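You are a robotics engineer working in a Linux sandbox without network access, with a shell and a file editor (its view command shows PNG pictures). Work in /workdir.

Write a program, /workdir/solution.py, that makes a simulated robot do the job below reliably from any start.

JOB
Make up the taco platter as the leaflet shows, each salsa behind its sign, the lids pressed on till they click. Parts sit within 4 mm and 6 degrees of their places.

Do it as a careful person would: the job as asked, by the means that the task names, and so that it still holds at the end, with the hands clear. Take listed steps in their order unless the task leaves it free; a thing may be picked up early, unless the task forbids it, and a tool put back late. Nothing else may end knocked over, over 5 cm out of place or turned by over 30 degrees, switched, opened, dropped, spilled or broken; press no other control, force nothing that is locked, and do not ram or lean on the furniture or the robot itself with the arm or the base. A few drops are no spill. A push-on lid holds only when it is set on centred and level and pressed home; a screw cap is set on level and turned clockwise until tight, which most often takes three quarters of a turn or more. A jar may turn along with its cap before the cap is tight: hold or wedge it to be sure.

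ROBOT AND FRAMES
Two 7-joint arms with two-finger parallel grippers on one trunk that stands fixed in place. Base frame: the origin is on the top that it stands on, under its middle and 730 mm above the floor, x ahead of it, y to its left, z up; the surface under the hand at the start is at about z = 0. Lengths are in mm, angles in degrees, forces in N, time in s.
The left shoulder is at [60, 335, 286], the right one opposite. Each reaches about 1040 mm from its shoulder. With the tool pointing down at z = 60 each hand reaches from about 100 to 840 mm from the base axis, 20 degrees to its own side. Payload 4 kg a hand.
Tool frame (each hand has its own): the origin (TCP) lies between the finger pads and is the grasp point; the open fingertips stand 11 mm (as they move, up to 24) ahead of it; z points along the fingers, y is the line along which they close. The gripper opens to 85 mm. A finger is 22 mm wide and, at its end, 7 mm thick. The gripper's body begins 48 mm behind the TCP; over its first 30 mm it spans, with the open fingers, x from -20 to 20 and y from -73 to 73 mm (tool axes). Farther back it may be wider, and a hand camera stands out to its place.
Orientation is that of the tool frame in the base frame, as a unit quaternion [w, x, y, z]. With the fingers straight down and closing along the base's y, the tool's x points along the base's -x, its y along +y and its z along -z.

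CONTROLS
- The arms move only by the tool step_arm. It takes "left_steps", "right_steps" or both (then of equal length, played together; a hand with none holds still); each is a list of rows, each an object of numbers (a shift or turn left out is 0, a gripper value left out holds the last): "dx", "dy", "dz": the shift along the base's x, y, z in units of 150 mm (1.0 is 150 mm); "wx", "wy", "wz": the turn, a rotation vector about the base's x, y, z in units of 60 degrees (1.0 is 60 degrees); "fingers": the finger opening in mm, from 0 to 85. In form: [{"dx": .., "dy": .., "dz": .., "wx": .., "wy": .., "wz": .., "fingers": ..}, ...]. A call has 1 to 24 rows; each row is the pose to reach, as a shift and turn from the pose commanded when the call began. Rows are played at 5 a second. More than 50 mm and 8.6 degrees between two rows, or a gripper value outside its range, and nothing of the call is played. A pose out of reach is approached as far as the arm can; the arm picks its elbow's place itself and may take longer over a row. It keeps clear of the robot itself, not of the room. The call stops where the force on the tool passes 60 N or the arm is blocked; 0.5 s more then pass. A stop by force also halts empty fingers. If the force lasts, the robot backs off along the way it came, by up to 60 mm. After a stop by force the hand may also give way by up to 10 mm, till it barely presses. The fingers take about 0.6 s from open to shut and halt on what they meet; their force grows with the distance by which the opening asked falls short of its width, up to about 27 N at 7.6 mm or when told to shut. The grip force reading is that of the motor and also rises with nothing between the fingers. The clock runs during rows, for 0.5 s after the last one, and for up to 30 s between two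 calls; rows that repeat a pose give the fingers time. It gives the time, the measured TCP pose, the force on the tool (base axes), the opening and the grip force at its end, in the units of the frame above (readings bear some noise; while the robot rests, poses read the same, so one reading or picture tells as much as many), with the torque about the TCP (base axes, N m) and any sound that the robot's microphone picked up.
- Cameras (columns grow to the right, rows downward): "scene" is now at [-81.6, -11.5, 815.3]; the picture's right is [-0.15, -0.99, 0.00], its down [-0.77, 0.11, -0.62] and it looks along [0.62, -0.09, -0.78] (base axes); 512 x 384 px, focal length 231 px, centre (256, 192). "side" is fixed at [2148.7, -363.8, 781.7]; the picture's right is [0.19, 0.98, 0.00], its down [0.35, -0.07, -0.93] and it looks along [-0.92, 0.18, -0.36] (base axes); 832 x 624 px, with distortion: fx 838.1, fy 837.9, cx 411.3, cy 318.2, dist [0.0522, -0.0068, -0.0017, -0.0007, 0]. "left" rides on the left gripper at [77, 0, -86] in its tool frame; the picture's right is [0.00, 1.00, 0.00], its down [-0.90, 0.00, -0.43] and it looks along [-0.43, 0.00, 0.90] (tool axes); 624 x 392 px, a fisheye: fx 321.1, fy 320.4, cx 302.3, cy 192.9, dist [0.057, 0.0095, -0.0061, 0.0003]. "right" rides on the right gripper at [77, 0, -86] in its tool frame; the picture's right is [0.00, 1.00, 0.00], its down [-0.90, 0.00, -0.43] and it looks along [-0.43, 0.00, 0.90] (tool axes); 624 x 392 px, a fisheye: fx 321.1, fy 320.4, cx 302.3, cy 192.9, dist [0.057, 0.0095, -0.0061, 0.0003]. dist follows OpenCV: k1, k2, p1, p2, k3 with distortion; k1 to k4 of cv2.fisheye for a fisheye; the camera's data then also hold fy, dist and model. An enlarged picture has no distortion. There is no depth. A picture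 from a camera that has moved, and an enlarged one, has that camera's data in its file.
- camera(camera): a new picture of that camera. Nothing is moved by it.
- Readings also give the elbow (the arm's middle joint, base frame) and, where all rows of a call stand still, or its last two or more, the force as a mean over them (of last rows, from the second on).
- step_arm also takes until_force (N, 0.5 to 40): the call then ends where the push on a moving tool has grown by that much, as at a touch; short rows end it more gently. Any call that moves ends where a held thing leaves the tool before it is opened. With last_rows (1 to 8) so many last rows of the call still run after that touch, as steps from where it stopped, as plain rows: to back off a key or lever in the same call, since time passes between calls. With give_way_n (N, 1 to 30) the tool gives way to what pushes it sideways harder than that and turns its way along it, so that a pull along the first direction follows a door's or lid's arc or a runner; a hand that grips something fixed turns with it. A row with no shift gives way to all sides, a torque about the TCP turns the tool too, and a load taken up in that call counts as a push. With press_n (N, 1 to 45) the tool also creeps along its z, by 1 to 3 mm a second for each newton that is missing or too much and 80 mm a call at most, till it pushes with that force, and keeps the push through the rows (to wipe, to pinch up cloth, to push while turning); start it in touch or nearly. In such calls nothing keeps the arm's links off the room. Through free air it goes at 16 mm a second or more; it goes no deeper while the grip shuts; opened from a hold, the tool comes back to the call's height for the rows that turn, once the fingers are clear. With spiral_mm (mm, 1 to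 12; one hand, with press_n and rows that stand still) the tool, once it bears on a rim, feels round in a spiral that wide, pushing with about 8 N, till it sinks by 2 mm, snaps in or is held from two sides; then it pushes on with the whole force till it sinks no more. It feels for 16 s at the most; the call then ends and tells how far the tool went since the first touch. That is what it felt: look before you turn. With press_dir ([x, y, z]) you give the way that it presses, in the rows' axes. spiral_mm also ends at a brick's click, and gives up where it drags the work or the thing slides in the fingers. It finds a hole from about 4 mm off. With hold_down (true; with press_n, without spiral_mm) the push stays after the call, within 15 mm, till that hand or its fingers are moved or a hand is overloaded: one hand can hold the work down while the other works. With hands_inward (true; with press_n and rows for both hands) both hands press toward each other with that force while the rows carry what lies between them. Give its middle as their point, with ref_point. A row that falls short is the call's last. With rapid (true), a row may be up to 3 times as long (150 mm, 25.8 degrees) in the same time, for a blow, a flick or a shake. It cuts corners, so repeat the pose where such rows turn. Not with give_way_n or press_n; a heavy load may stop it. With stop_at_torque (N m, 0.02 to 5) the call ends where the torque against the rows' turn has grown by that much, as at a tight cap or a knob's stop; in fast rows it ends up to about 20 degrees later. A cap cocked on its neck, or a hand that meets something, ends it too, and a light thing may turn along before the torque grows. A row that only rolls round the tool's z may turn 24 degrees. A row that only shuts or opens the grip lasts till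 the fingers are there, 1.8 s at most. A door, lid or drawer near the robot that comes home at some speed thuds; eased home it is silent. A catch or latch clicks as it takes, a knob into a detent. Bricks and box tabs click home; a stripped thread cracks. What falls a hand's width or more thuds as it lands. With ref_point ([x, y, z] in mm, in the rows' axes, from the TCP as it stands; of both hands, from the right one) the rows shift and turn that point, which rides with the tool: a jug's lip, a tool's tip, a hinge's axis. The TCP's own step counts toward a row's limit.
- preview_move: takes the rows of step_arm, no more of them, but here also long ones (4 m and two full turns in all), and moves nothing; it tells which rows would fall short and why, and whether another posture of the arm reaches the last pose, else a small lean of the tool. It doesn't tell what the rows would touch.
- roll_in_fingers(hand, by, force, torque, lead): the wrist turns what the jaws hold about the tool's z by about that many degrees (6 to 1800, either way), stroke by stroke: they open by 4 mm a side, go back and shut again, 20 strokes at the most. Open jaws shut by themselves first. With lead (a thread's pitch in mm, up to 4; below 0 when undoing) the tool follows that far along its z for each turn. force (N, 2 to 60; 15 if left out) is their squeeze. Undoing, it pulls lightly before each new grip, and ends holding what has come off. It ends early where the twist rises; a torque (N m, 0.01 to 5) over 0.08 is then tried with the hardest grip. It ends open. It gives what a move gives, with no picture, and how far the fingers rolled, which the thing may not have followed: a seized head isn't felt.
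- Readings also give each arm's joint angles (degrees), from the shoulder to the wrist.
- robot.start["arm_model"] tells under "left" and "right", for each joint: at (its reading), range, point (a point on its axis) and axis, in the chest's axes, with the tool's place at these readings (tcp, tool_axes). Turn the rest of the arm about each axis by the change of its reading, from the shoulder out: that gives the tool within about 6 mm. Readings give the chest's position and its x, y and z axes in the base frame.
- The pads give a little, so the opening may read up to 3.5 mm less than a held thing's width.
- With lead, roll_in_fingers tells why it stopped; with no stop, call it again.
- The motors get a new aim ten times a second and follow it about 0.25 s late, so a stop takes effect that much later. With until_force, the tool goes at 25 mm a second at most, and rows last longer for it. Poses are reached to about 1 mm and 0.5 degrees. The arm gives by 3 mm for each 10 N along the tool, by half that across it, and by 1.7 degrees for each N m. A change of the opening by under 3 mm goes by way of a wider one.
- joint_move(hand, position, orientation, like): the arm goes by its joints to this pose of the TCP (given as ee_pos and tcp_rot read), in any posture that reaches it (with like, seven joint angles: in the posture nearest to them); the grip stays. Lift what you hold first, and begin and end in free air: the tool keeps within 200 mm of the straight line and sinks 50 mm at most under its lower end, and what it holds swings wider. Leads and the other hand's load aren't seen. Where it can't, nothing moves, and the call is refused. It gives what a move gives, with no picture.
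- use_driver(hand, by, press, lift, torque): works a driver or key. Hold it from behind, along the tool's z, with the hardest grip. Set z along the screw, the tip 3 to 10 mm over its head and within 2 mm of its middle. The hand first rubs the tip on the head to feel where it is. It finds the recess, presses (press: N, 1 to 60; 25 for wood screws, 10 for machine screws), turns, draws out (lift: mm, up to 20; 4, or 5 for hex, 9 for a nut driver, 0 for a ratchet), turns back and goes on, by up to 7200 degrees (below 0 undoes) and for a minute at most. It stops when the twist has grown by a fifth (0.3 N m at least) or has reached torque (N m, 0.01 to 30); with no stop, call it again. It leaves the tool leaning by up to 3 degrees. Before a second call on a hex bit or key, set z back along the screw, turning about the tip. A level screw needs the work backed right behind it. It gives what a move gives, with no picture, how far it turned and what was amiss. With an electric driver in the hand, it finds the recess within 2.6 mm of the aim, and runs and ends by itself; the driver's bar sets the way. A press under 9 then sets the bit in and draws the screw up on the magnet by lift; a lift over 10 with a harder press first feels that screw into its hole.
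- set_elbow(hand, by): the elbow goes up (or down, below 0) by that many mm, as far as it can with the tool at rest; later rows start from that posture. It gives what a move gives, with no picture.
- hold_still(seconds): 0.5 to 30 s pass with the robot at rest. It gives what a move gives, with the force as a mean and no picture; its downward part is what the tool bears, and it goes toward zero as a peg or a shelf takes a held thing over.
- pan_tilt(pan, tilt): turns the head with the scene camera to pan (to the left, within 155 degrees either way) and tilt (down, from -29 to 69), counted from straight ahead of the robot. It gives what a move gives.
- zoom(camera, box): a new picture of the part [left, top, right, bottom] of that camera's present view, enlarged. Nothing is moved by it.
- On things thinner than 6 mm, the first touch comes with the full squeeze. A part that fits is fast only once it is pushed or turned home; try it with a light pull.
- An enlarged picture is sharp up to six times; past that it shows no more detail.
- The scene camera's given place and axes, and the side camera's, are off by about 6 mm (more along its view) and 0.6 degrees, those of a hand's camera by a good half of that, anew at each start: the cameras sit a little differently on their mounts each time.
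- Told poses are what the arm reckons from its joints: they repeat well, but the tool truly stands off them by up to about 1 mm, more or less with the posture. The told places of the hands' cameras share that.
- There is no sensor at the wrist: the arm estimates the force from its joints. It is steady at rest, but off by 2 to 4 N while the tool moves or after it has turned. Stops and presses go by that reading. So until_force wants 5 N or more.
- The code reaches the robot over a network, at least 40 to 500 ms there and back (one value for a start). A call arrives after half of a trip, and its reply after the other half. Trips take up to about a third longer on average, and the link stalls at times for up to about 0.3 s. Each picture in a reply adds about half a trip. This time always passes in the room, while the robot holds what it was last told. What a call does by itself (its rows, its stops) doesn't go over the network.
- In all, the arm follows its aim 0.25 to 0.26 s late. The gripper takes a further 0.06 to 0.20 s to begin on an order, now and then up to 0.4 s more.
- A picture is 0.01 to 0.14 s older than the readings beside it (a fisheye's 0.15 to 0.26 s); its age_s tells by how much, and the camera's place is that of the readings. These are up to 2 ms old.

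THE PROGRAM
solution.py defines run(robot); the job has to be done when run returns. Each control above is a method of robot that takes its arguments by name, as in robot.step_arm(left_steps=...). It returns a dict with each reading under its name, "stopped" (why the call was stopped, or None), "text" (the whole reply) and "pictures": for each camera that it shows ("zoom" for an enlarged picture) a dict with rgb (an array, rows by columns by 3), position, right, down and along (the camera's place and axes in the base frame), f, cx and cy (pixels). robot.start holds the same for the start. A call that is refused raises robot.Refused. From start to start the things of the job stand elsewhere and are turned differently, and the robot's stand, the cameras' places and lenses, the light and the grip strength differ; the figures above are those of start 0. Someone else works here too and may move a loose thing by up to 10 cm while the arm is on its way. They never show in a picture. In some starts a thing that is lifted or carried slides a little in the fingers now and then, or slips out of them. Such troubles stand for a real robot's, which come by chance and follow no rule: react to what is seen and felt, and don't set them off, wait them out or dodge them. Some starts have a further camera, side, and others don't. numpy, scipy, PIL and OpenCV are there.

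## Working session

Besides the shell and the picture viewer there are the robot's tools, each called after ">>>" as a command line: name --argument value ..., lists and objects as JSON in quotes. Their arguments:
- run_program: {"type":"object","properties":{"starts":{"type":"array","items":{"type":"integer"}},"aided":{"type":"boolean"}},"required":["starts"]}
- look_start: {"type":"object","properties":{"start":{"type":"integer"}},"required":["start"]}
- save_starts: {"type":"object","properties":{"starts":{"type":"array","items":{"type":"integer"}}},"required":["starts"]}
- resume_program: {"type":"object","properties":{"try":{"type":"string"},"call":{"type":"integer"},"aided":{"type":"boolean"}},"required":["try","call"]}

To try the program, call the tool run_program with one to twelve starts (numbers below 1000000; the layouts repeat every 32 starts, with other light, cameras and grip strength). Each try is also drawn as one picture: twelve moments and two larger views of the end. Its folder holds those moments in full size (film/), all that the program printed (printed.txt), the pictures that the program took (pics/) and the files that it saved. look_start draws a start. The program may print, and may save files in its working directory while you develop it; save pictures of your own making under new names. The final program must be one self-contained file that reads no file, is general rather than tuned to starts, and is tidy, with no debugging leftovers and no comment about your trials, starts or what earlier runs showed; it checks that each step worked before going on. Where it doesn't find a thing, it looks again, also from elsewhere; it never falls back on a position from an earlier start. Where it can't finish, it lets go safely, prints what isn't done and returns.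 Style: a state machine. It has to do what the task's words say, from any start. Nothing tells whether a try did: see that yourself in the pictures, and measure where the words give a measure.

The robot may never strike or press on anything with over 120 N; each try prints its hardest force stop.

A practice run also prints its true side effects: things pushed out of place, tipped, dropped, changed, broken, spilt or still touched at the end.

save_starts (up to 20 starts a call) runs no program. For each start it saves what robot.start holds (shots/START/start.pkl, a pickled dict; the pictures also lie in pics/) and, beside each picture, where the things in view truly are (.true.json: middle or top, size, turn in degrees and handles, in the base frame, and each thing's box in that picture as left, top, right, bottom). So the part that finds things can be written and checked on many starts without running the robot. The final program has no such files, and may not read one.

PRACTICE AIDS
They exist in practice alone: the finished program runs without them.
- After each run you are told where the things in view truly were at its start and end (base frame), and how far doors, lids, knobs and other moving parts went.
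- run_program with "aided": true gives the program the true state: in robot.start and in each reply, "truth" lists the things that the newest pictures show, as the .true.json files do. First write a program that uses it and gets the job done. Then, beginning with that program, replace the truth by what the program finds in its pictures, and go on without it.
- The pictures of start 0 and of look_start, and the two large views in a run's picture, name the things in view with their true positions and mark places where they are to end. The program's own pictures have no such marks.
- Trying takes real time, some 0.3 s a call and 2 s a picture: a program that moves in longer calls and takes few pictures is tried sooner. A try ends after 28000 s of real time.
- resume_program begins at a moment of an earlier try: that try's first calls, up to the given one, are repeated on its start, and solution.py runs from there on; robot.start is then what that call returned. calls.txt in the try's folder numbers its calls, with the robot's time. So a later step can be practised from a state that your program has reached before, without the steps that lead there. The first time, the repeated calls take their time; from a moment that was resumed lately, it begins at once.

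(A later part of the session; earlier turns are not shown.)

```bash
cd /workdir && cat src/h_porter.py
```

```text
# ---------------------------------------------------------------- taking and placing

def misfit(thing, seat):
    """How far a thing is from a seat, as a share of what is accepted."""
    pose = thing.kind.turned_like(thing.pose, seat)
    shift = np.linalg.norm(carry(pose, thing.kind.middle) - carry(seat, thing.kind.middle))
    return max(shift / 3.0, angle_apart(pose, seat) / 4.0)


class Porter:
    """Carries one thing to one place.

    `held` is the thing's pose in the tool frame while it is gripped; `skew` takes the board to where
    the arm finds it in its posture over the place.
    """

    def __init__(self, scout, thing, place, grip, failed):
        self.scout, self.world, self.hand = scout, scout.world, grip.hand
        self.thing, self.kind, self.place, self.grip, self.failed = thing, thing.kind, place, grip, failed
        self.held = self.origin = self.seat = None
        self.skew = np.eye(4)

    @property
    def load(self):
        return carry(self.held, self.kind.corners)

    @property
    def holding(self):
        return self.held is not None and self.kind.width - self.kind.squeeze + 1.2 < self.hand.opening < self.kind.width + 4

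    def replan(self):
        return plan_grip([self.hand], self.thing, self.place.pose(self.world), self.world.solids(self.thing), self.failed)

    def approach(self):
        """Measures the thing from two sides and ends above it, with the grip that suits it then."""
        thing, kind, world, hand = self.thing, self.kind, self.world, self.hand
        self.scout.engage(hand)
        tool = thing.pose @ spin(self.grip.take_spin) @ self.grip.hold
        leans = np.clip(-lean_and_yaw(tool[:3, :3])[0][1], -10, 30) + np.array([0, -12, 12])
        world.travel(hand, world.vantage(hand, thing.middle, 190 + 0.6 * kind.radius, None, leans, 14.0, tool), fingers=85)
        far = hand.look(thing.surroundings(30))
        measure(thing, [far], world)
        for _ in range(3):
            grip = self.replan()
            if grip is None:
                raise Setback(f"the {kind.title} cannot be gripped as planned")
            self.grip, planned = grip, thing.pose
            hand.set_fingers(kind.width + 2 * grip.take_gap)
            world.travel(hand, over(thing.pose @ spin(grip.take_spin) @ grip.hold))
            measure(thing, [far, hand.look(thing.surroundings(15))], world)
            if misfit(thing, planned) < 2.5:
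                break
        self.origin = thing.pose = thing.pose @ spin(grip.take_spin)

    def take(self):
        self.hand.move(over(self.thing.pose @ self.grip.hold))
        self.close_on()
        self.rise(self.load)
        self.check_grip()

    def close_on(self):
        """Goes in gently, sees that the thing is between the fingers and grips it."""
        thing, kind, hand = self.thing, self.kind, self.hand
        goal = thing.pose @ self.grip.hold
        hand.feel(7.0, (goal, 5.0))
        if np.linalg.norm(step_between(goal, hand.tool)[:3]) > 3.5:
            raise Setback(f"the fingers met something at the {kind.title}")
        if kind.floor < 1:
            hand.feel(5.5, (shifted(goal, -12 * Z), 1.2))
            goal[2, 3] = hand.tool[2, 3] + tip_depth(kind.width) - tip_depth(hand.opening) + kind.floor
        hand.trim(goal)
        shot = self.world.masked(hand.look(thing.surroundings(10)), thing)
        if edge_support(kind.outline, [shot], fit(kind.outline, [shot], thing.pose, (2, 2, 2, 2, 2, 2), (3, 2, 1.5, 1)))[0] < 0.25:
            raise Setback(f"the {kind.title} is not between the fingers")
        hand.set_fingers(kind.width - kind.squeeze)
        self.held = inverse(hand.tool) @ thing.pose
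        self.held[1, 3] = inverse(self.grip.hold)[1, 3]
        self.check_grip()

    def check_grip(self):
        if not self.holding:
            raise Setback(f"the {self.kind.title} is not in the grip")

    def rise(self, load=None):
        """Goes straight up till all is clear of the bench, or as far as the arm reaches."""
        hand = self.hand
        start, clear = hand.tool, shifted(hand.tool, 18 * Z)
        top = shifted(clear, max(1.0, over(start, load)[2, 3] - clear[2, 3]) * Z)
        limit = max(1.0, hand.strain(clear))
        hand.run(hand.between(start, clear, 7.0) + [pose for pose in hand.between(clear, top, 16.0) if hand.strain(pose) <= limit])

    def see_load(self, shot):
        """Finds how the thing sits in the fingers, in which it may have slid."""
        outline, start, axes = self.kind.gripped(self.hand.opening), shot.tool @ self.held, shot.tool[:3, :3]
        options = []
        for spread, reaches, doubt in (((0.6, 0.5, 0.5, 0.4, 0.5, 0.5), (1.5, 1, 1), 0.0),
                                       ((2, 0.5, 3, 1.0, 5, 1.0), (4, 3, 2, 1.5, 1, 1), 0.04),
                                       ((8, 0.5, 8, 1.0, 14, 1.0), (12, 10, 8, 6, 4, 3, 2, 1.5, 1, 1), 0.1)):
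            pose = fit(outline, [shot], start, spread, reaches, axes)
            options.append((edge_support(outline, [shot], pose)[0] - doubt, pose))
        support, pose = max(options, key=lambda option: option[0])
        if support < 0.25:
            raise Setback(f"the {self.kind.title} sits badly in the fingers")
        self.held, self.thing.pose = inverse(shot.tool) @ pose, pose

    def see_place(self, shots):
        """Finds the place anew from the board and its landmark, as this camera sees them from here."""
        world, landmark = self.world, self.place.landmark and self.place.landmark.thing

        def refit(outline, start, spread, *ignored):
            views = [world.masked(shot, self.thing, *ignored) for shot in shots]
            for view in views if self.kind is not LID else ():
                view.blinds += [solid.planes for solid in Thing(self.kind, view.tool @ self.held).solids()]
            pose = fit(outline, views, start, spread, (3, 2, 1.5, 1, 0.8))
            support, count = edge_support(outline, views, pose)
            return (pose if support > 0.25 else start), (support > 0.25 or count < 40)

        pose, seen = refit(BOARD, world.board, (2, 2, 0.7, 0.15, 0.15, 0.5))
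        self.skew = pose @ inverse(world.board)
        if landmark:
            pose, seen_too = refit(landmark.kind.outline, self.skew @ landmark.pose, (1.5, 1.5, 0.5, 0.15, 0.15, 0.4), landmark)
            seen = seen or seen_too
        if not seen and self.place.name != "stopover":
            raise Setback(f"the place of the {self.place.name} is not seen where it was")
        return pose @ self.place.offset

    def hover(self):
        """Brings the thing close above its seat, by what the camera shows of both."""
        thing, hand, shots = self.thing, self.hand, []
        for _ in range(4):
            self.check_grip()
            shots.append(hand.look(np.vstack([Thing(self.kind, pose).surroundings(45) for pose in (self.seat, hand.tool @ self.held)])))
            self.see_load(shots[-1])
            self.seat = self.see_place(shots[-2:]) @ spin(self.grip.put_spin)
            self.held = inverse(shots[-1].tool) @ self.kind.turned_like(thing.pose, self.seat)
            goal = shifted(self.seat @ inverse(self.held), (self.place.lip + 4) * Z)
            off = np.linalg.norm(carry(shots[-1].tool, self.load) - carry(goal, self.load), axis=1).max()
            if off > 0.5:
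                hand.move(goal, pace=15.0)
                hand.trim(goal)
            if off < 1.2:
                break

    def put(self):
        """Carries the thing over and lowers it until it is felt to rest in its seat."""
        hand, world = self.hand, self.world
        self.seat, hand.rig.sounds = self.place.pose(world) @ spin(self.grip.put_spin), ""
        world.travel(hand, over(self.seat @ inverse(self.held), self.load), load=self.load, ignored=[self.thing])
        for _ in range(3):
            self.hover()
            goal = self.seat @ inverse(self.held)
            hand.feel(5.5, (shifted(goal, 3 * Z), 3.0), (shifted(goal, -9 * Z), 1.2))
            self.check_grip()
            if self.clicked or hand.tool[2, 3] - goal[2, 3] < min(0.55 * self.place.lip, 6.0) and self.press_home(goal):
                return
            hand.move(shifted(goal, (self.place.lip + 4) * Z), pace=6.0)
        raise Setback(f"the {self.kind.title} does not go into its place")

    @property
    def clicked(self):
        """Whether a lid has been heard to snap onto its cup."""
        return self.kind is LID and self.seat is not None and any(word in self.hand.rig.sounds for word in ("snap", "click"))

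    def press_home(self, goal):
        """Presses a lid until it clicks; other things need no pressing."""
        if self.kind is not LID or self.place.landmark is None:
            return True
        for force in (8.0, 14.0, 22.0, 32.0):
            if not self.clicked:
                self.hand.feel(force, (shifted(goal, -(8 + 0.6 * force) * Z), 1.5))
        return self.clicked

    def let_go(self):
        hand = self.hand
        if self.held is not None:
            self.thing.pose, self.held = hand.tool @ self.held, None
            hand.set_fingers(max(hand.opening + 6, self.kind.width + 2 * self.grip.put_gap))
        self.rise()

    def release(self):
        """Lets go and returns whether the thing is seen to stay in its seat."""
        thing, hand = self.thing, self.hand
        self.let_go()
        thing.pose = thing.seat = self.kind.turned_like(self.seat, self.place.pose(self.world))
        if not self.clicked:
            measure(thing, [hand.look(thing.surroundings(25))], self.world)
        seated = misfit(thing, self.seat) < 1
        thing.pose, thing.seat = inverse(self.skew) @ thing.pose, inverse(self.skew) @ thing.seat
        return seated

    def put_back(self):
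        """Sets the thing down where it was taken."""
        if self.origin is None:
            raise Setback("it came from the other hand")
        hand, goal = self.hand, self.origin @ inverse(self.held)
        self.rise(self.load)
        self.world.travel(hand, over(goal), load=self.load, ignored=[self.thing])
        hand.trim(over(goal))
        hand.feel(5.5, (shifted(goal, 14 * Z), 5.0), (shifted(goal, -6 * Z), 2.0))
        self.let_go()

    def set_down(self):
        """Lowers the thing onto whatever is under it."""
        hand = self.hand
        hand.feel(5.5, (shifted(hand.tool, -(carry(hand.tool, self.load)[:, 2].min() + 4) * Z), 4.0))
        self.let_go()


class Giver(Porter):
    """Picks up a fallen thing and hands it over, so that the other hand holds it the right way up."""

    def __init__(self, scout, thing, place, grip, failed, handover):
        super().__init__(scout, thing, place, grip, failed)
        self.kind, self.handover, self.taker = handover.kind, handover, None

    def replan(self):
        return self.handover.pick(self.thing, self.failed)

    def approach(self):
        self.thing.fall()
        super().approach()

    def present(self):
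        """Holds the thing out to the other hand, and returns the grip for that hand."""
        for _ in range(2):
            self.see_load(self.hand.look(Thing(self.kind, self.hand.tool @ self.held).surroundings(25)))
            grip, tool = self.handover.catch(inverse(self.held))
            if grip is None:
                raise Setback(f"the {self.kind.title} cannot be handed over as it sits in the fingers")
            self.world.travel(self.hand, tool, load=self.load, ignored=[self.thing])
            self.check_grip()
        self.thing.pose = self.hand.tool @ self.held
        return grip

    def hand_over(self):
        """Has the other hand grip the thing; if that fails, that hand leaves again and this one still holds it."""
        thing, world, grip = self.thing, self.world, self.present()
        other = grip.hand
        thing.restore()
        thing.pose = thing.pose @ spin(grip.take_spin)
        taker = Porter(self.scout, thing, self.place, grip, self.failed)
        world.other_hand = gripper_solids(self.hand.tool, self.hand.opening + 3)
        try:
            world.travel(other, drawn_back(thing.pose @ grip.hold), fingers=taker.kind.width + 2 * grip.take_gap)
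            taker.close_on()
        except Setback:
            self.withdraw(taker)
            raise
        finally:
            world.other_hand = []
        return taker

    def withdraw(self, porter):
        """Opens one of the two hands and takes it away from the other."""
        porter.held = None
        porter.hand.set_fingers(porter.kind.width + 2 * Handover.GAP)
        porter.hand.move(drawn_back(porter.hand.tool), pace=12.0)
        self.scout.park(porter.hand)
```

```bash
cd /workdir && cat src/i_job.py
```

```text
# ---------------------------------------------------------------- the job

# What the numerical routines raise on a picture or a pose that they can make nothing of.
BAD_DATA = (ValueError, IndexError, ArithmeticError, QhullError, cv2.error)


class State(enum.Enum):
    SURVEY = enum.auto()
    CHOOSE = enum.auto()
    SEARCH = enum.auto()
    APPROACH = enum.auto()
    TAKE = enum.auto()
    HAND_OVER = enum.auto()
    PUT = enum.auto()
    RELEASE = enum.auto()
    RECOVER = enum.auto()
    INSPECT = enum.auto()
    FINISH = enum.auto()
    DONE = enum.auto()


class Job:
    """The state machine: each state is a method that returns the next state."""
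    MOST_SETBACKS, MOST_INSPECTIONS = 9, 3

    def __init__(self, robot):
        self.rig = Rig(robot)
        self.hands = list(self.rig.hands.values())
        self.scout = Scout(self.rig)
        self.places, self.place, self.porter, self.lost_at = [], None, None, None
        self.setbacks, self.failed_grips = collections.Counter(), collections.defaultdict(list)
        self.inspections = 0
        self.state = State.SURVEY

    @property
    def world(self):
        return self.scout.world

    def run(self):
        while self.state is not State.DONE:
            try:
                self.state = getattr(self, self.state.name.lower())()
            except (Setback, *BAD_DATA) as setback:
                print(f"Setback in {self.state.name}: {setback}.")
                self.state = self.after_setback()

    def after_setback(self):
        self.setbacks[self.place] += 1
        if self.state is State.FINISH:
            return State.DONE
        return State.FINISH if self.setbacks[self.place] > self.MOST_SETBACKS else State.RECOVER

    def survey(self):
        scout = self.scout
        if scout.world is None:
            scout.find_bench()
        for hand in self.hands:
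            if hand not in scout.calibrated:
                scout.calibrate(hand)
        if scout.order is None:
            scout.read_leaflet(self.hands[-1 - self.setbacks[None] % 2])
        scout.take_stock(SURVEY_YAWS[0])
        if any(scout.missing(kind) for kind, _ in KIT):
            scout.take_stock(SURVEY_YAWS[1])
        self.places = platter(scout.order)
        return State.CHOOSE

    def choose(self):
        """Picks the next place, the thing for it and the way to bring it there."""
        self.porter, self.place = None, next((place for place in self.places if place.thing is None), None)
        if self.place is None:
            return State.INSPECT
        target = self.place.pose(self.world)
        loose = [thing for thing in self.world.things if thing.kind is self.place.kind and thing.place is None]
        loose.sort(key=lambda thing: np.linalg.norm(thing.middle - target[:3, 3]) + 1000 * self.scout.doubt(thing) + 5 * thing.tilt)
        if not loose:
            return State.SEARCH
        for thing in loose:
            if thing.kind is not LID and misfit(thing, target) < 1:
                return self.fill(thing)
        for route in (self.direct_route, self.route_by_stopover):
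            for thing in loose:
                self.porter = route(thing, target)
                if self.porter:
                    return State.APPROACH
        self.lost_at = loose[0].middle
        self.world.forget(loose[0])
        raise Setback(f"no hand can bring the {self.place.kind.title} to its place")

    def fill(self, thing):
        self.place.thing, thing.place = thing, self.place
        return State.CHOOSE

    def leg(self, thing, place):
        """Who brings a thing to a place: one hand, or two in turn for a thing that lies on its side."""
        world, failed = self.world, self.failed_grips[self.place]
        target, solids = place.pose(world), world.solids(thing)
        grip = plan_grip(self.hands, thing, target, solids, failed)
        options = [Porter(self.scout, thing, place, grip, failed)] if grip else []
        if thing.tilt > 45 and thing.kind in FALLEN:
            fallen = Thing(thing.kind, thing.pose).fall()
            for giver, taker in itertools.permutations(self.hands):
                handover = Handover(world, giver, taker, fallen.kind, target, solids)
                grip = handover.pick(fallen, failed)
                options += [Giver(self.scout, thing, place, grip, failed, handover)] if grip else []
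        return min(options, key=lambda porter: porter.grip.cost, default=None)

    def direct_route(self, thing, target):
        return self.leg(thing, self.place)

    def route_by_stopover(self, thing, target):
        """The first leg of a way by a spot where the thing is gripped anew: for a sign, an empty slot."""
        world, kind, solids = self.world, thing.kind, self.world.solids(thing)
        if kind in SIGNS.values():
            slots = [place.pose(world) for place in self.places if place.kind in SIGNS.values() and place.thing is None]
            return self.first_leg(thing, slots, target)
        side = np.sign(thing.middle[1] - world.board[1, 3])
        for clutter in map(self.scout.clutter, (side, -side)):
            porter = self.first_leg(thing, bare_spots(world, kind, clutter, solids)[:12], target)
            if porter:
                return porter
        return None

    def first_leg(self, thing, spots, target):
        options = []
        for pose in spots:
            second = plan_grip(self.hands, Thing(thing.kind, pose), target, self.world.solids(thing))
            porter = second and self.leg(thing, stopover(self.world, thing.kind, pose))
            if porter:
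                options.append((porter.grip.cost + second.cost + len(options), porter))
            if len(options) == 3:
                break
        return min(options, key=lambda option: option[0])[1] if options else None

    def search(self):
        """Looks for the missing thing near where it was lost, then over the whole bench from several sides."""
        scout, kind = self.scout, self.place.kind
        lost_at, self.lost_at = self.lost_at, None
        if lost_at is not None:
            seated = Thing(kind, self.place.pose(self.world))
            seated.seat = seated.pose
            if np.linalg.norm(seated.middle - lost_at) < 60 and scout.confirm(seated):
                self.world.things.append(seated)
            else:
                scout.look_round(lost_at)
        if scout.missing(kind):
            scout.take_stock(SURVEY_YAWS[self.setbacks[self.place] % len(SURVEY_YAWS)])
        if not any(thing.kind is kind and thing.place is None for thing in self.world.things):
            scout.misses += 1
            raise Setback(f"the {kind.title} is not in sight")
        scout.misses = 0
        return State.CHOOSE

    def approach(self):
        self.porter.approach()
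        return State.TAKE

    def take(self):
        self.porter.take()
        return State.HAND_OVER if isinstance(self.porter, Giver) else State.PUT

    def hand_over(self):
        giver = self.porter
        self.porter = giver.hand_over()
        self.scout.working = self.porter.hand
        giver.withdraw(giver)
        self.porter.check_grip()
        return State.PUT

    def put(self):
        self.porter.put()
        return State.RELEASE

    def release(self):
        porter, thing = self.porter, self.porter.thing
        seated = porter.release()
        if porter.place is not self.place:
            return State.CHOOSE
        if seated:
            return self.fill(thing)
        print(f"The {thing.kind.title} is off its place and is set anew.")
        self.setbacks[self.place] += 1
        return State.CHOOSE if self.setbacks[self.place] <= self.MOST_SETBACKS else State.FINISH

    def recover(self):
        """Frees the hand, putting back what it holds, and strikes off the thing so that it is sought anew."""
        porter, self.porter = self.porter, None
        if porter and porter.clicked:
            self.fill(porter.thing)
            self.free_hand(porter)
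        elif porter:
            self.failed_grips[self.place].append(porter.grip)
            self.free_hand(porter)
            self.lost_at = porter.thing.middle
            self.world.forget(porter.thing)
        elif self.scout.working:
            self.scout.back_off()
        if not self.places:
            return State.SURVEY
        return State.CHOOSE if self.lost_at is None else State.SEARCH

    @staticmethod
    def free_hand(porter):
        for remedy in (porter.put_back, porter.set_down):
            if porter.holding and not porter.clicked:
                try:
                    remedy()
                except Setback as setback:
                    print(f"Setback while setting the {porter.kind.title} down: {setback}.")
        try:
            porter.let_go()
        except Setback as setback:
            print(f"Setback while letting go: {setback}.")

    def inspect(self):
        """Looks the platter over and reopens each place whose thing is seen to be off. Clicked lids stay."""
        self.inspections += 1
        world, covered = self.world, [place.landmark for place in self.places]
        covered += [place for place in self.places if place.kind is LID]
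        for y in (-85.0, 85.0):
            shot = self.scout.view_area(world.on_bench(15, y, 50), (135, 110), 290.0, (-20, 0, 20))
            board = fit(BOARD, [world.masked(shot)], world.board, (2, 2, 0.7, 0.15, 0.15, 0.5), (3, 2, 1.5, 1, 0.8))
            shot.told = world.board @ inverse(board) @ shot.told
            for place in self.places:
                if place.thing and place not in covered and carry(inverse(world.board), place.thing.middle)[1] * y > 0:
                    self.reopen_if_off(place, shot)
        undone = any(place.thing is None for place in self.places)
        return State.CHOOSE if undone and self.inspections <= self.MOST_INSPECTIONS else State.FINISH

    def reopen_if_off(self, place, shot):
        """Takes a close look at a thing that does not seem to sit right, and believes that."""
        thing, seat = place.thing, place.pose(self.world)
        with contextlib.suppress(Setback):
            measure(thing, [shot], self.world)
            if misfit(thing, seat) < 1.1:
                return
        thing.pose = thing.seat = seat
        if not self.scout.confirm(thing):
            self.world.forget(thing)
            self.lost_at = thing.middle
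        if thing not in self.world.things or misfit(thing, seat) > 1.1:
            print(f"The {place.name} is off its place.")
            place.thing = thing.place = None

    def finish(self):
        if self.porter:
            self.free_hand(self.porter)
        for hand in self.hands if self.world else ():
            try:
                self.scout.park(hand)
            except Setback as setback:
                print(f"Setback while parking: {setback}.")
        undone = [place.name for place in self.places if place.thing is None] if self.places else ["the whole platter"]
        print(f"Not done: {', '.join(undone)}." if undone else "The platter is made up.")
        return State.DONE


def run(robot):
    Job(robot).run()
```

```bash
cd /workdir && cat src/d_arm.py src/a_geom.py
```

```text
# ---------------------------------------------------------------- arms and hand cameras

UPPER_ARM, FOREARM, WRIST_TO_TCP = 420.8, 314.4, 309.5
DOWN = np.diag([1.0, -1.0, -1.0])
ROW_UNITS = np.array([150.0] * 3 + [60.0] * 3)


class Setback(Exception):
    """A step did not go as planned; the robot is safe and may try again."""


def tip_depth(opening):
    """How far the fingertips stand ahead of the TCP at an opening."""
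    return 11.0 + np.sqrt(57.5 ** 2 - (opening / 2 - 5.5) ** 2) - 44.0


def aimed(yaw, lean=0.0):
    """The tool pointing down with its camera toward `yaw`, its fingers leaning that way by `lean`."""
    return turn(Z, yaw) @ turn(Y, -lean) @ DOWN


def lean_and_yaw(rotation):
    """Splits a tool's rotation into a lean (a rotation vector in the yawed frame) and a yaw."""
    lean = turn_between(-Z, rotation[:, 2])
    yaw = azimuth(lean.T @ rotation[:, 0])
    return rotation_vector(lean) @ turn(Z, yaw), yaw


def gripper_hulls(opening, margin):
    """The corners of the gripper's convex pieces in the tool frame; sections list (y, z, half of x)."""
    tip, y = tip_depth(opening), opening / 2
    pad = [(y, tip, 11), (y + 7.5, tip, 11), (y + 14, tip - 20, 11), (y + 15, tip - 38, 14), (y, tip - 38, 11)]
    inner = [(y + 2, tip - 38, 19), (y + 16, tip - 36, 19), (20, -68, 19), (6, -68, 19)]
    outer = [(y + 12, tip - 38, 14), (y + 30, tip - 47, 14), (71, -66, 14), (40, -70, 14)]
    palm = [(0, -50, 20), (30, -58, 20), (45, -75, 30), (0, -66, 36), (0, -75, 36)]
    hulls = [np.array([(end * half, side * a, b) for a, b, half in section for end in (-1, 1)])
             for side in (-1, 1) for section in (pad, inner, outer, palm)]
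    return [hull + margin * np.sign(hull - hull.mean(0)) for hull in hulls]


def gripper_balls(opening):
    """Balls (x, y, z, radius) in the tool frame that stand for the fingers, hand, camera and wrist."""
    tip = tip_depth(opening)
    section = [(1, 1, 1), (6.5, 1, 1), (4, 9, 4), (5, 16, 4), (9, 24, 5), (9, 33, 6), (22, 50, 8)]
    balls = [(x * (11 - radius + 4 * (back > 30)), side * (opening / 2 + y), tip - back, radius)
             for y, back, radius in section for x in (-1, 0, 1) for side in (-1, 1)]
    balls += [(0, y, z, 20) for y in (-53, -20, 20, 53) for z in (-68, -90)]
    balls += [(0, 0, z, 46) for z in (-112, -150, -190, -230, -270, -310)]
    balls += [(x, y, -104, 20) for x in (50, 82) for y in (-28, 0, 28)]
    return np.array(balls, float)


class Rig:
    """The robot with its latest readings, and the sounds heard since they were last cleared."""

    def __init__(self, robot):
        self.robot = robot
        self.readings, self.sounds = dict(robot.start), ""
        self.hands = {side: Hand(self, side) for side in ("left", "right")}

    def call(self, control, **arguments):
        try:
            reply = getattr(self.robot, control)(**arguments)
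        except self.robot.Refused as refusal:
            raise Setback(f"{control} was refused: {refusal}") from refusal
        self.readings.update(reply)
        self.sounds += str(reply.get("heard") or "")
        return reply


class Hand:
    """One arm with its gripper and its camera. `offset` makes its readings agree with the other arm's."""

    def __init__(self, rig, side):
        self.rig, self.side = rig, side
        self.outward = 1.0 if side == "left" else -1.0
        start = rig.robot.start
        self.shoulder = np.array(start["chest position"]) + start["arm_model"][side]["point"][1]
        self.offset = np.zeros(3)
        self.lens = Shot(start["pictures"][side])
        self.camera_in_tool = inverse(self.tool) @ self.lens.told
        self.mount = np.eye(4)
        self.gains = np.ones(3)
        self.aim = self.tool

    def reading(self, name):
        return self.rig.readings[f"{self.side}_{name}"]

    @property
    def tool(self):
        w, x, y, z = self.reading("tcp_rot")
        return frame(self.reading("ee_pos") + self.offset, Rotation.from_quat([x, y, z, w]).as_matrix())

    @property
    def opening(self):
        return float(self.reading("width"))

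    @property
    def force(self):
        return np.array(self.reading("wrist_force"), float)

    # -- posture

    def joints_at(self, tool):
        """The elbow and the wrist for a tool pose, with the elbow as high as it goes."""
        wrist = tool[:3, 3] - WRIST_TO_TCP * tool[:3, 2]
        line = wrist - self.shoulder
        span = np.clip(np.linalg.norm(line), 120.0, UPPER_ARM + FOREARM - 0.1)
        along = (UPPER_ARM ** 2 - FOREARM ** 2 + span ** 2) / (2 * span)
        up = unit(Z - unit(line) * unit(line)[2])
        return self.shoulder + unit(line) * along + up * np.sqrt(max(UPPER_ARM ** 2 - along ** 2, 0)), wrist

    def bearing(self, tool):
        return azimuth(tool[:3, 3] - WRIST_TO_TCP * tool[:3, 2] - self.shoulder)

    def twist(self, tool):
        """The tool's yaw from the way that the arm points; the last joint ends near 180 either way."""
        return wrapped(lean_and_yaw(tool[:3, :3])[1] - self.bearing(tool))

    def strain(self, tool):
        """Zero for an easy posture, above 1 for one that the arm cannot be trusted to take."""
        elbow, wrist = self.joints_at(tool)
        span = np.linalg.norm(wrist - self.shoulder)
        bend = angle_between(wrist - elbow, tool[:3, 2])
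        across = max(-self.outward * (0.4 * tool[1, 3] + 0.6 * wrist[1]), -self.outward * tool[1, 3] - 50)
        stretch = np.interp(span, (0, 335, 672, 710, 728, 1148), (5.4, 0, 0, 0.9, 1, 11))
        return max(stretch, (bend - 98) / 14, (abs(self.twist(tool)) - 125) / 43, (across - 140) / 70)

    def arm_balls(self, tool):
        elbow, wrist = self.joints_at(tool)
        links = [np.linspace(self.shoulder, elbow, 5)[2:], np.linspace(elbow, wrist, 7)[1:]]
        return np.column_stack([np.vstack(links), np.full(9, 58.0)])

    def slope(self, tool):
        """How far the upper arm leans forward; near zero, the shoulder's two upright joints wind against each other."""
        upper = self.joints_at(tool)[0] - self.shoulder
        return float(np.degrees(np.arctan2(upper @ heading(self.bearing(tool)), upper[2])))

    @property
    def wound(self):
        joints = self.reading("joint angles")
        return abs(joints[2]) > 62 or abs(joints[4]) > 100

    def lift_elbow(self):
        if np.linalg.norm(self.joints_at(self.tool)[0] - self.reading("elbow")) > 65:
            self.rig.call("set_elbow", hand=self.side, by=150)
            self.aim = self.tool

    def raised(self, bearing, reach):
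        """The tool as it is turned now, high over the bench with the wrist at a bearing and a reach from the shoulder."""
        rotation = turn(Z, bearing - self.bearing(self.tool)) @ self.tool[:3, :3]
        position = self.shoulder + reach * heading(bearing) + WRIST_TO_TCP * rotation[:, 2]
        return frame((*position[:2], 370.0), rotation)

    def unwind(self, goal):
        """Goes by the joints to a pose, into the plain posture there."""
        like = [-self.outward * self.bearing(goal), self.slope(goal), 0, 95, 0, 70, -self.outward * self.twist(goal)]
        x, y, z, w = Rotation.from_matrix(goal[:3, :3]).as_quat()
        self.rig.call("joint_move", hand=self.side, position=[float(v) for v in goal[:3, 3]],
                      orientation=[float(v) for v in (w, x, y, z)], like=[float(v) for v in like])
        self.aim = self.tool

    # -- moving

    def between(self, start, goal, pace=40.0, swing=7.5, twist=None):
        """Poses from after `start` to `goal`; the yaw goes the way round that the last joint allows."""
        (lean_a, yaw_a), (lean_b, yaw_b) = lean_and_yaw(start[:3, :3]), lean_and_yaw(goal[:3, :3])
        twist = self.twist(start) if twist is None else twist
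        yaw = self.twist(goal) - twist + wrapped(self.bearing(goal) - self.bearing(start))
        if abs(wrapped(yaw_b - yaw_a)) < 6:
            yaw = wrapped(yaw_b - yaw_a)
        shift = goal[:3, 3] - start[:3, 3]
        count = int(max(np.linalg.norm(shift) / pace, (abs(yaw) + np.linalg.norm(lean_b - lean_a)) / swing)) + 1
        return [frame(start[:3, 3] + t * shift, turn(Z, yaw_a + t * yaw) @ turn(lean_a + t * (lean_b - lean_a), 1.0) @ DOWN)
                for t in np.arange(1, count + 1) / count]

    def through(self, waypoints, pace=40.0):
        """Poses from where the tool is, through the waypoints."""
        poses = [self.tool]
        joint = -self.outward * self.reading("joint angles")[6]
        twist = joint + wrapped(self.twist(self.tool) - joint)
        for goal in waypoints:
            start = poses[-1]
            poses += [start] * (len(poses) > 1) + self.between(start, goal, pace, twist=twist)
            same_yaw = abs(wrapped(self.twist(goal) - twist)) < 6
            twist = twist + wrapped(self.twist(goal) - twist) if same_yaw else self.twist(goal)
        return poses[1:]

    def play(self, poses, fingers=None, rest=1, **options):
        """Plays poses as rows; returns the last reply, which tells of any stop.

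        Rows count from the commanded pose, which `aim` follows. The arm settles up to 1 mm off
        that pose by chance, so the measured pose only draws `aim` a little toward itself.
        """
        poses = list(poses) + [poses[-1]] * rest
        while poses:
            batch, poses = poses[:22], poses[22:]
            rows = [dict(zip(("dx", "dy", "dz", "wx", "wy", "wz"), map(float, step_between(self.aim, pose) / ROW_UNITS)))
                    for pose in batch]
            if fingers is not None:
                rows = [dict(row, fingers=float(np.clip(fingers, 0, 85))) for row in rows]
            reply = self.rig.call("step_arm", **{f"{self.side}_steps": rows}, **options)
            miss = step_between(batch[-1], self.tool)
            if reply["stopped"] or np.abs(miss).max() > 6:
                self.aim = batch[-1] if options and not reply["stopped"] else self.tool
                break
            self.aim = stepped(batch[-1], 0.3 * miss)
        return reply

    def run(self, poses, fingers=None):
        stopped = self.play(poses, fingers)["stopped"]
        if stopped:
            raise Setback(f"the {self.side} arm was stopped ({stopped})")
        self.confirm(poses[-1])

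    def move(self, *waypoints, fingers=None, pace=40.0):
        self.run(self.through(waypoints, pace), fingers)

    def confirm(self, goal):
        if np.abs(step_between(goal, self.tool)).max() > 6:
            raise Setback(f"the {self.side} arm fell short")

    def trim(self, goal, within=0.5):
        """Repeats a move until the tool has settled close to the pose."""
        for _ in range(3):
            miss = step_between(goal, self.tool)
            if np.abs(miss[:2]).max() < within and abs(miss[2]) < 1.5 * within and np.abs(miss[3:]).max() < 0.6 * within:
                break
            self.move(goal)

    def feel(self, force, *legs):
        """Goes gently by (pose, pace) legs until something is met, and ends barely pressing on it."""
        poses = [self.tool]
        for goal, pace in legs:
            poses += self.between(poses[-1], goal, pace)
        stopped = self.play(poses[1:], until_force=force)["stopped"]
        if not stopped and np.linalg.norm(step_between(poses[-1], self.tool)[:3]) > 3:
            self.play([self.tool])

    def set_fingers(self, opening):
        return self.play([self.aim], opening, rest=0)

    # -- seeing

    def viewpoint(self, target, distance, yaw, lean=0.0, above=9.0):
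        """The tool pose from which the camera sees a point `above` degrees over the picture's middle."""
        rotation = aimed(yaw, lean)
        sight = self.camera_in_tool[:3, :3] @ turn(X, above) @ Z
        return frame(target - rotation @ (self.camera_in_tool[:3, 3] + distance * sight), rotation)

    def look(self, points=None):
        """A picture: enlarged to hold the points, or the camera's whole view."""
        if points is None:
            picture = self.rig.call("camera", camera=self.side)["pictures"][self.side]
        else:
            pixels = self.lens.pixels(carry(inverse(self.tool @ self.camera_in_tool @ self.mount), points))
            low = np.clip(pixels.min(0) - 3, 0, self.lens.size - 40)
            high = np.clip(pixels.max(0) + 3, low + 40, self.lens.size)
            picture = self.rig.call("zoom", camera=self.side, box=[int(v) for v in np.r_[low, high]])["pictures"]["zoom"]
        shot = Shot(picture, self.mount, self.gains)
        shot.tool = frame(self.tool[:3, 3], shot.told[:3, :3] @ self.camera_in_tool[:3, :3].T)
        shot.told = shot.tool @ self.camera_in_tool
        shot.blinds = [hull_planes(carry(shot.tool, hull)) for hull in gripper_hulls(self.opening + 3.4, 1.2)]
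        return shot
import collections
import contextlib
import copy
import enum
import functools
import heapq
import itertools

import cv2
import numpy as np
from scipy.optimize import linear_sum_assignment
from scipy.spatial import ConvexHull, QhullError
from scipy.spatial.transform import Rotation

X, Y, Z = np.eye(3)


# ---------------------------------------------------------------- rigid frames

def frame(position=(0, 0, 0), rotation=None):
    matrix = np.eye(4)
    matrix[:3, 3] = position
    if rotation is not None:
        matrix[:3, :3] = rotation
    return matrix


def turn(axis, degrees):
    return Rotation.from_rotvec(np.asarray(axis, float) * degrees, degrees=True).as_matrix()


def turn_between(a, b):
    """The smallest rotation that takes direction a to direction b."""
    return turn(unit(np.cross(unit(a), unit(b))), angle_between(a, b))


def nudge(six):
    """A frame from a shift in mm and a rotation vector in degrees."""
    return frame(six[:3], turn(six[3:6], 1.0))


def rotation_vector(rotation):
    return Rotation.from_matrix(rotation).as_rotvec(degrees=True)


def step_between(a, b):
    """The shift and the turn, along the base's axes, that take one frame to another."""
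    return np.r_[b[:3, 3] - a[:3, 3], rotation_vector(b[:3, :3] @ a[:3, :3].T)]


def stepped(matrix, step):
    return frame(matrix[:3, 3] + step[:3], turn(step[3:], 1.0) @ matrix[:3, :3])


def inverse(matrix):
    rotation = matrix[:3, :3].T
    return frame(-rotation @ matrix[:3, 3], rotation)


def carry(matrix, points):
    return np.asarray(points, float) @ matrix[:3, :3].T + matrix[:3, 3]


def shifted(matrix, shift):
    return frame(matrix[:3, 3] + shift, matrix[:3, :3])


def unit(vector):
    vector = np.asarray(vector, float)
    return vector / (np.linalg.norm(vector, axis=-1, keepdims=True) + 1e-12)


def azimuth(vector):
    return float(np.degrees(np.arctan2(vector[1], vector[0])))


def angle_between(a, b):
    return float(np.degrees(np.arccos(np.clip(unit(a) @ unit(b), -1, 1))))


def angle_apart(a, b):
    return float(np.linalg.norm(rotation_vector(a[:3, :3] @ b[:3, :3].T)))


def wrapped(degrees, period=360.0):
    return (degrees + period / 2) % period - period / 2


def spin(degrees):
    return frame(rotation=turn(Z, degrees))


def heading(degrees):
    return turn(Z, degrees) @ X
```

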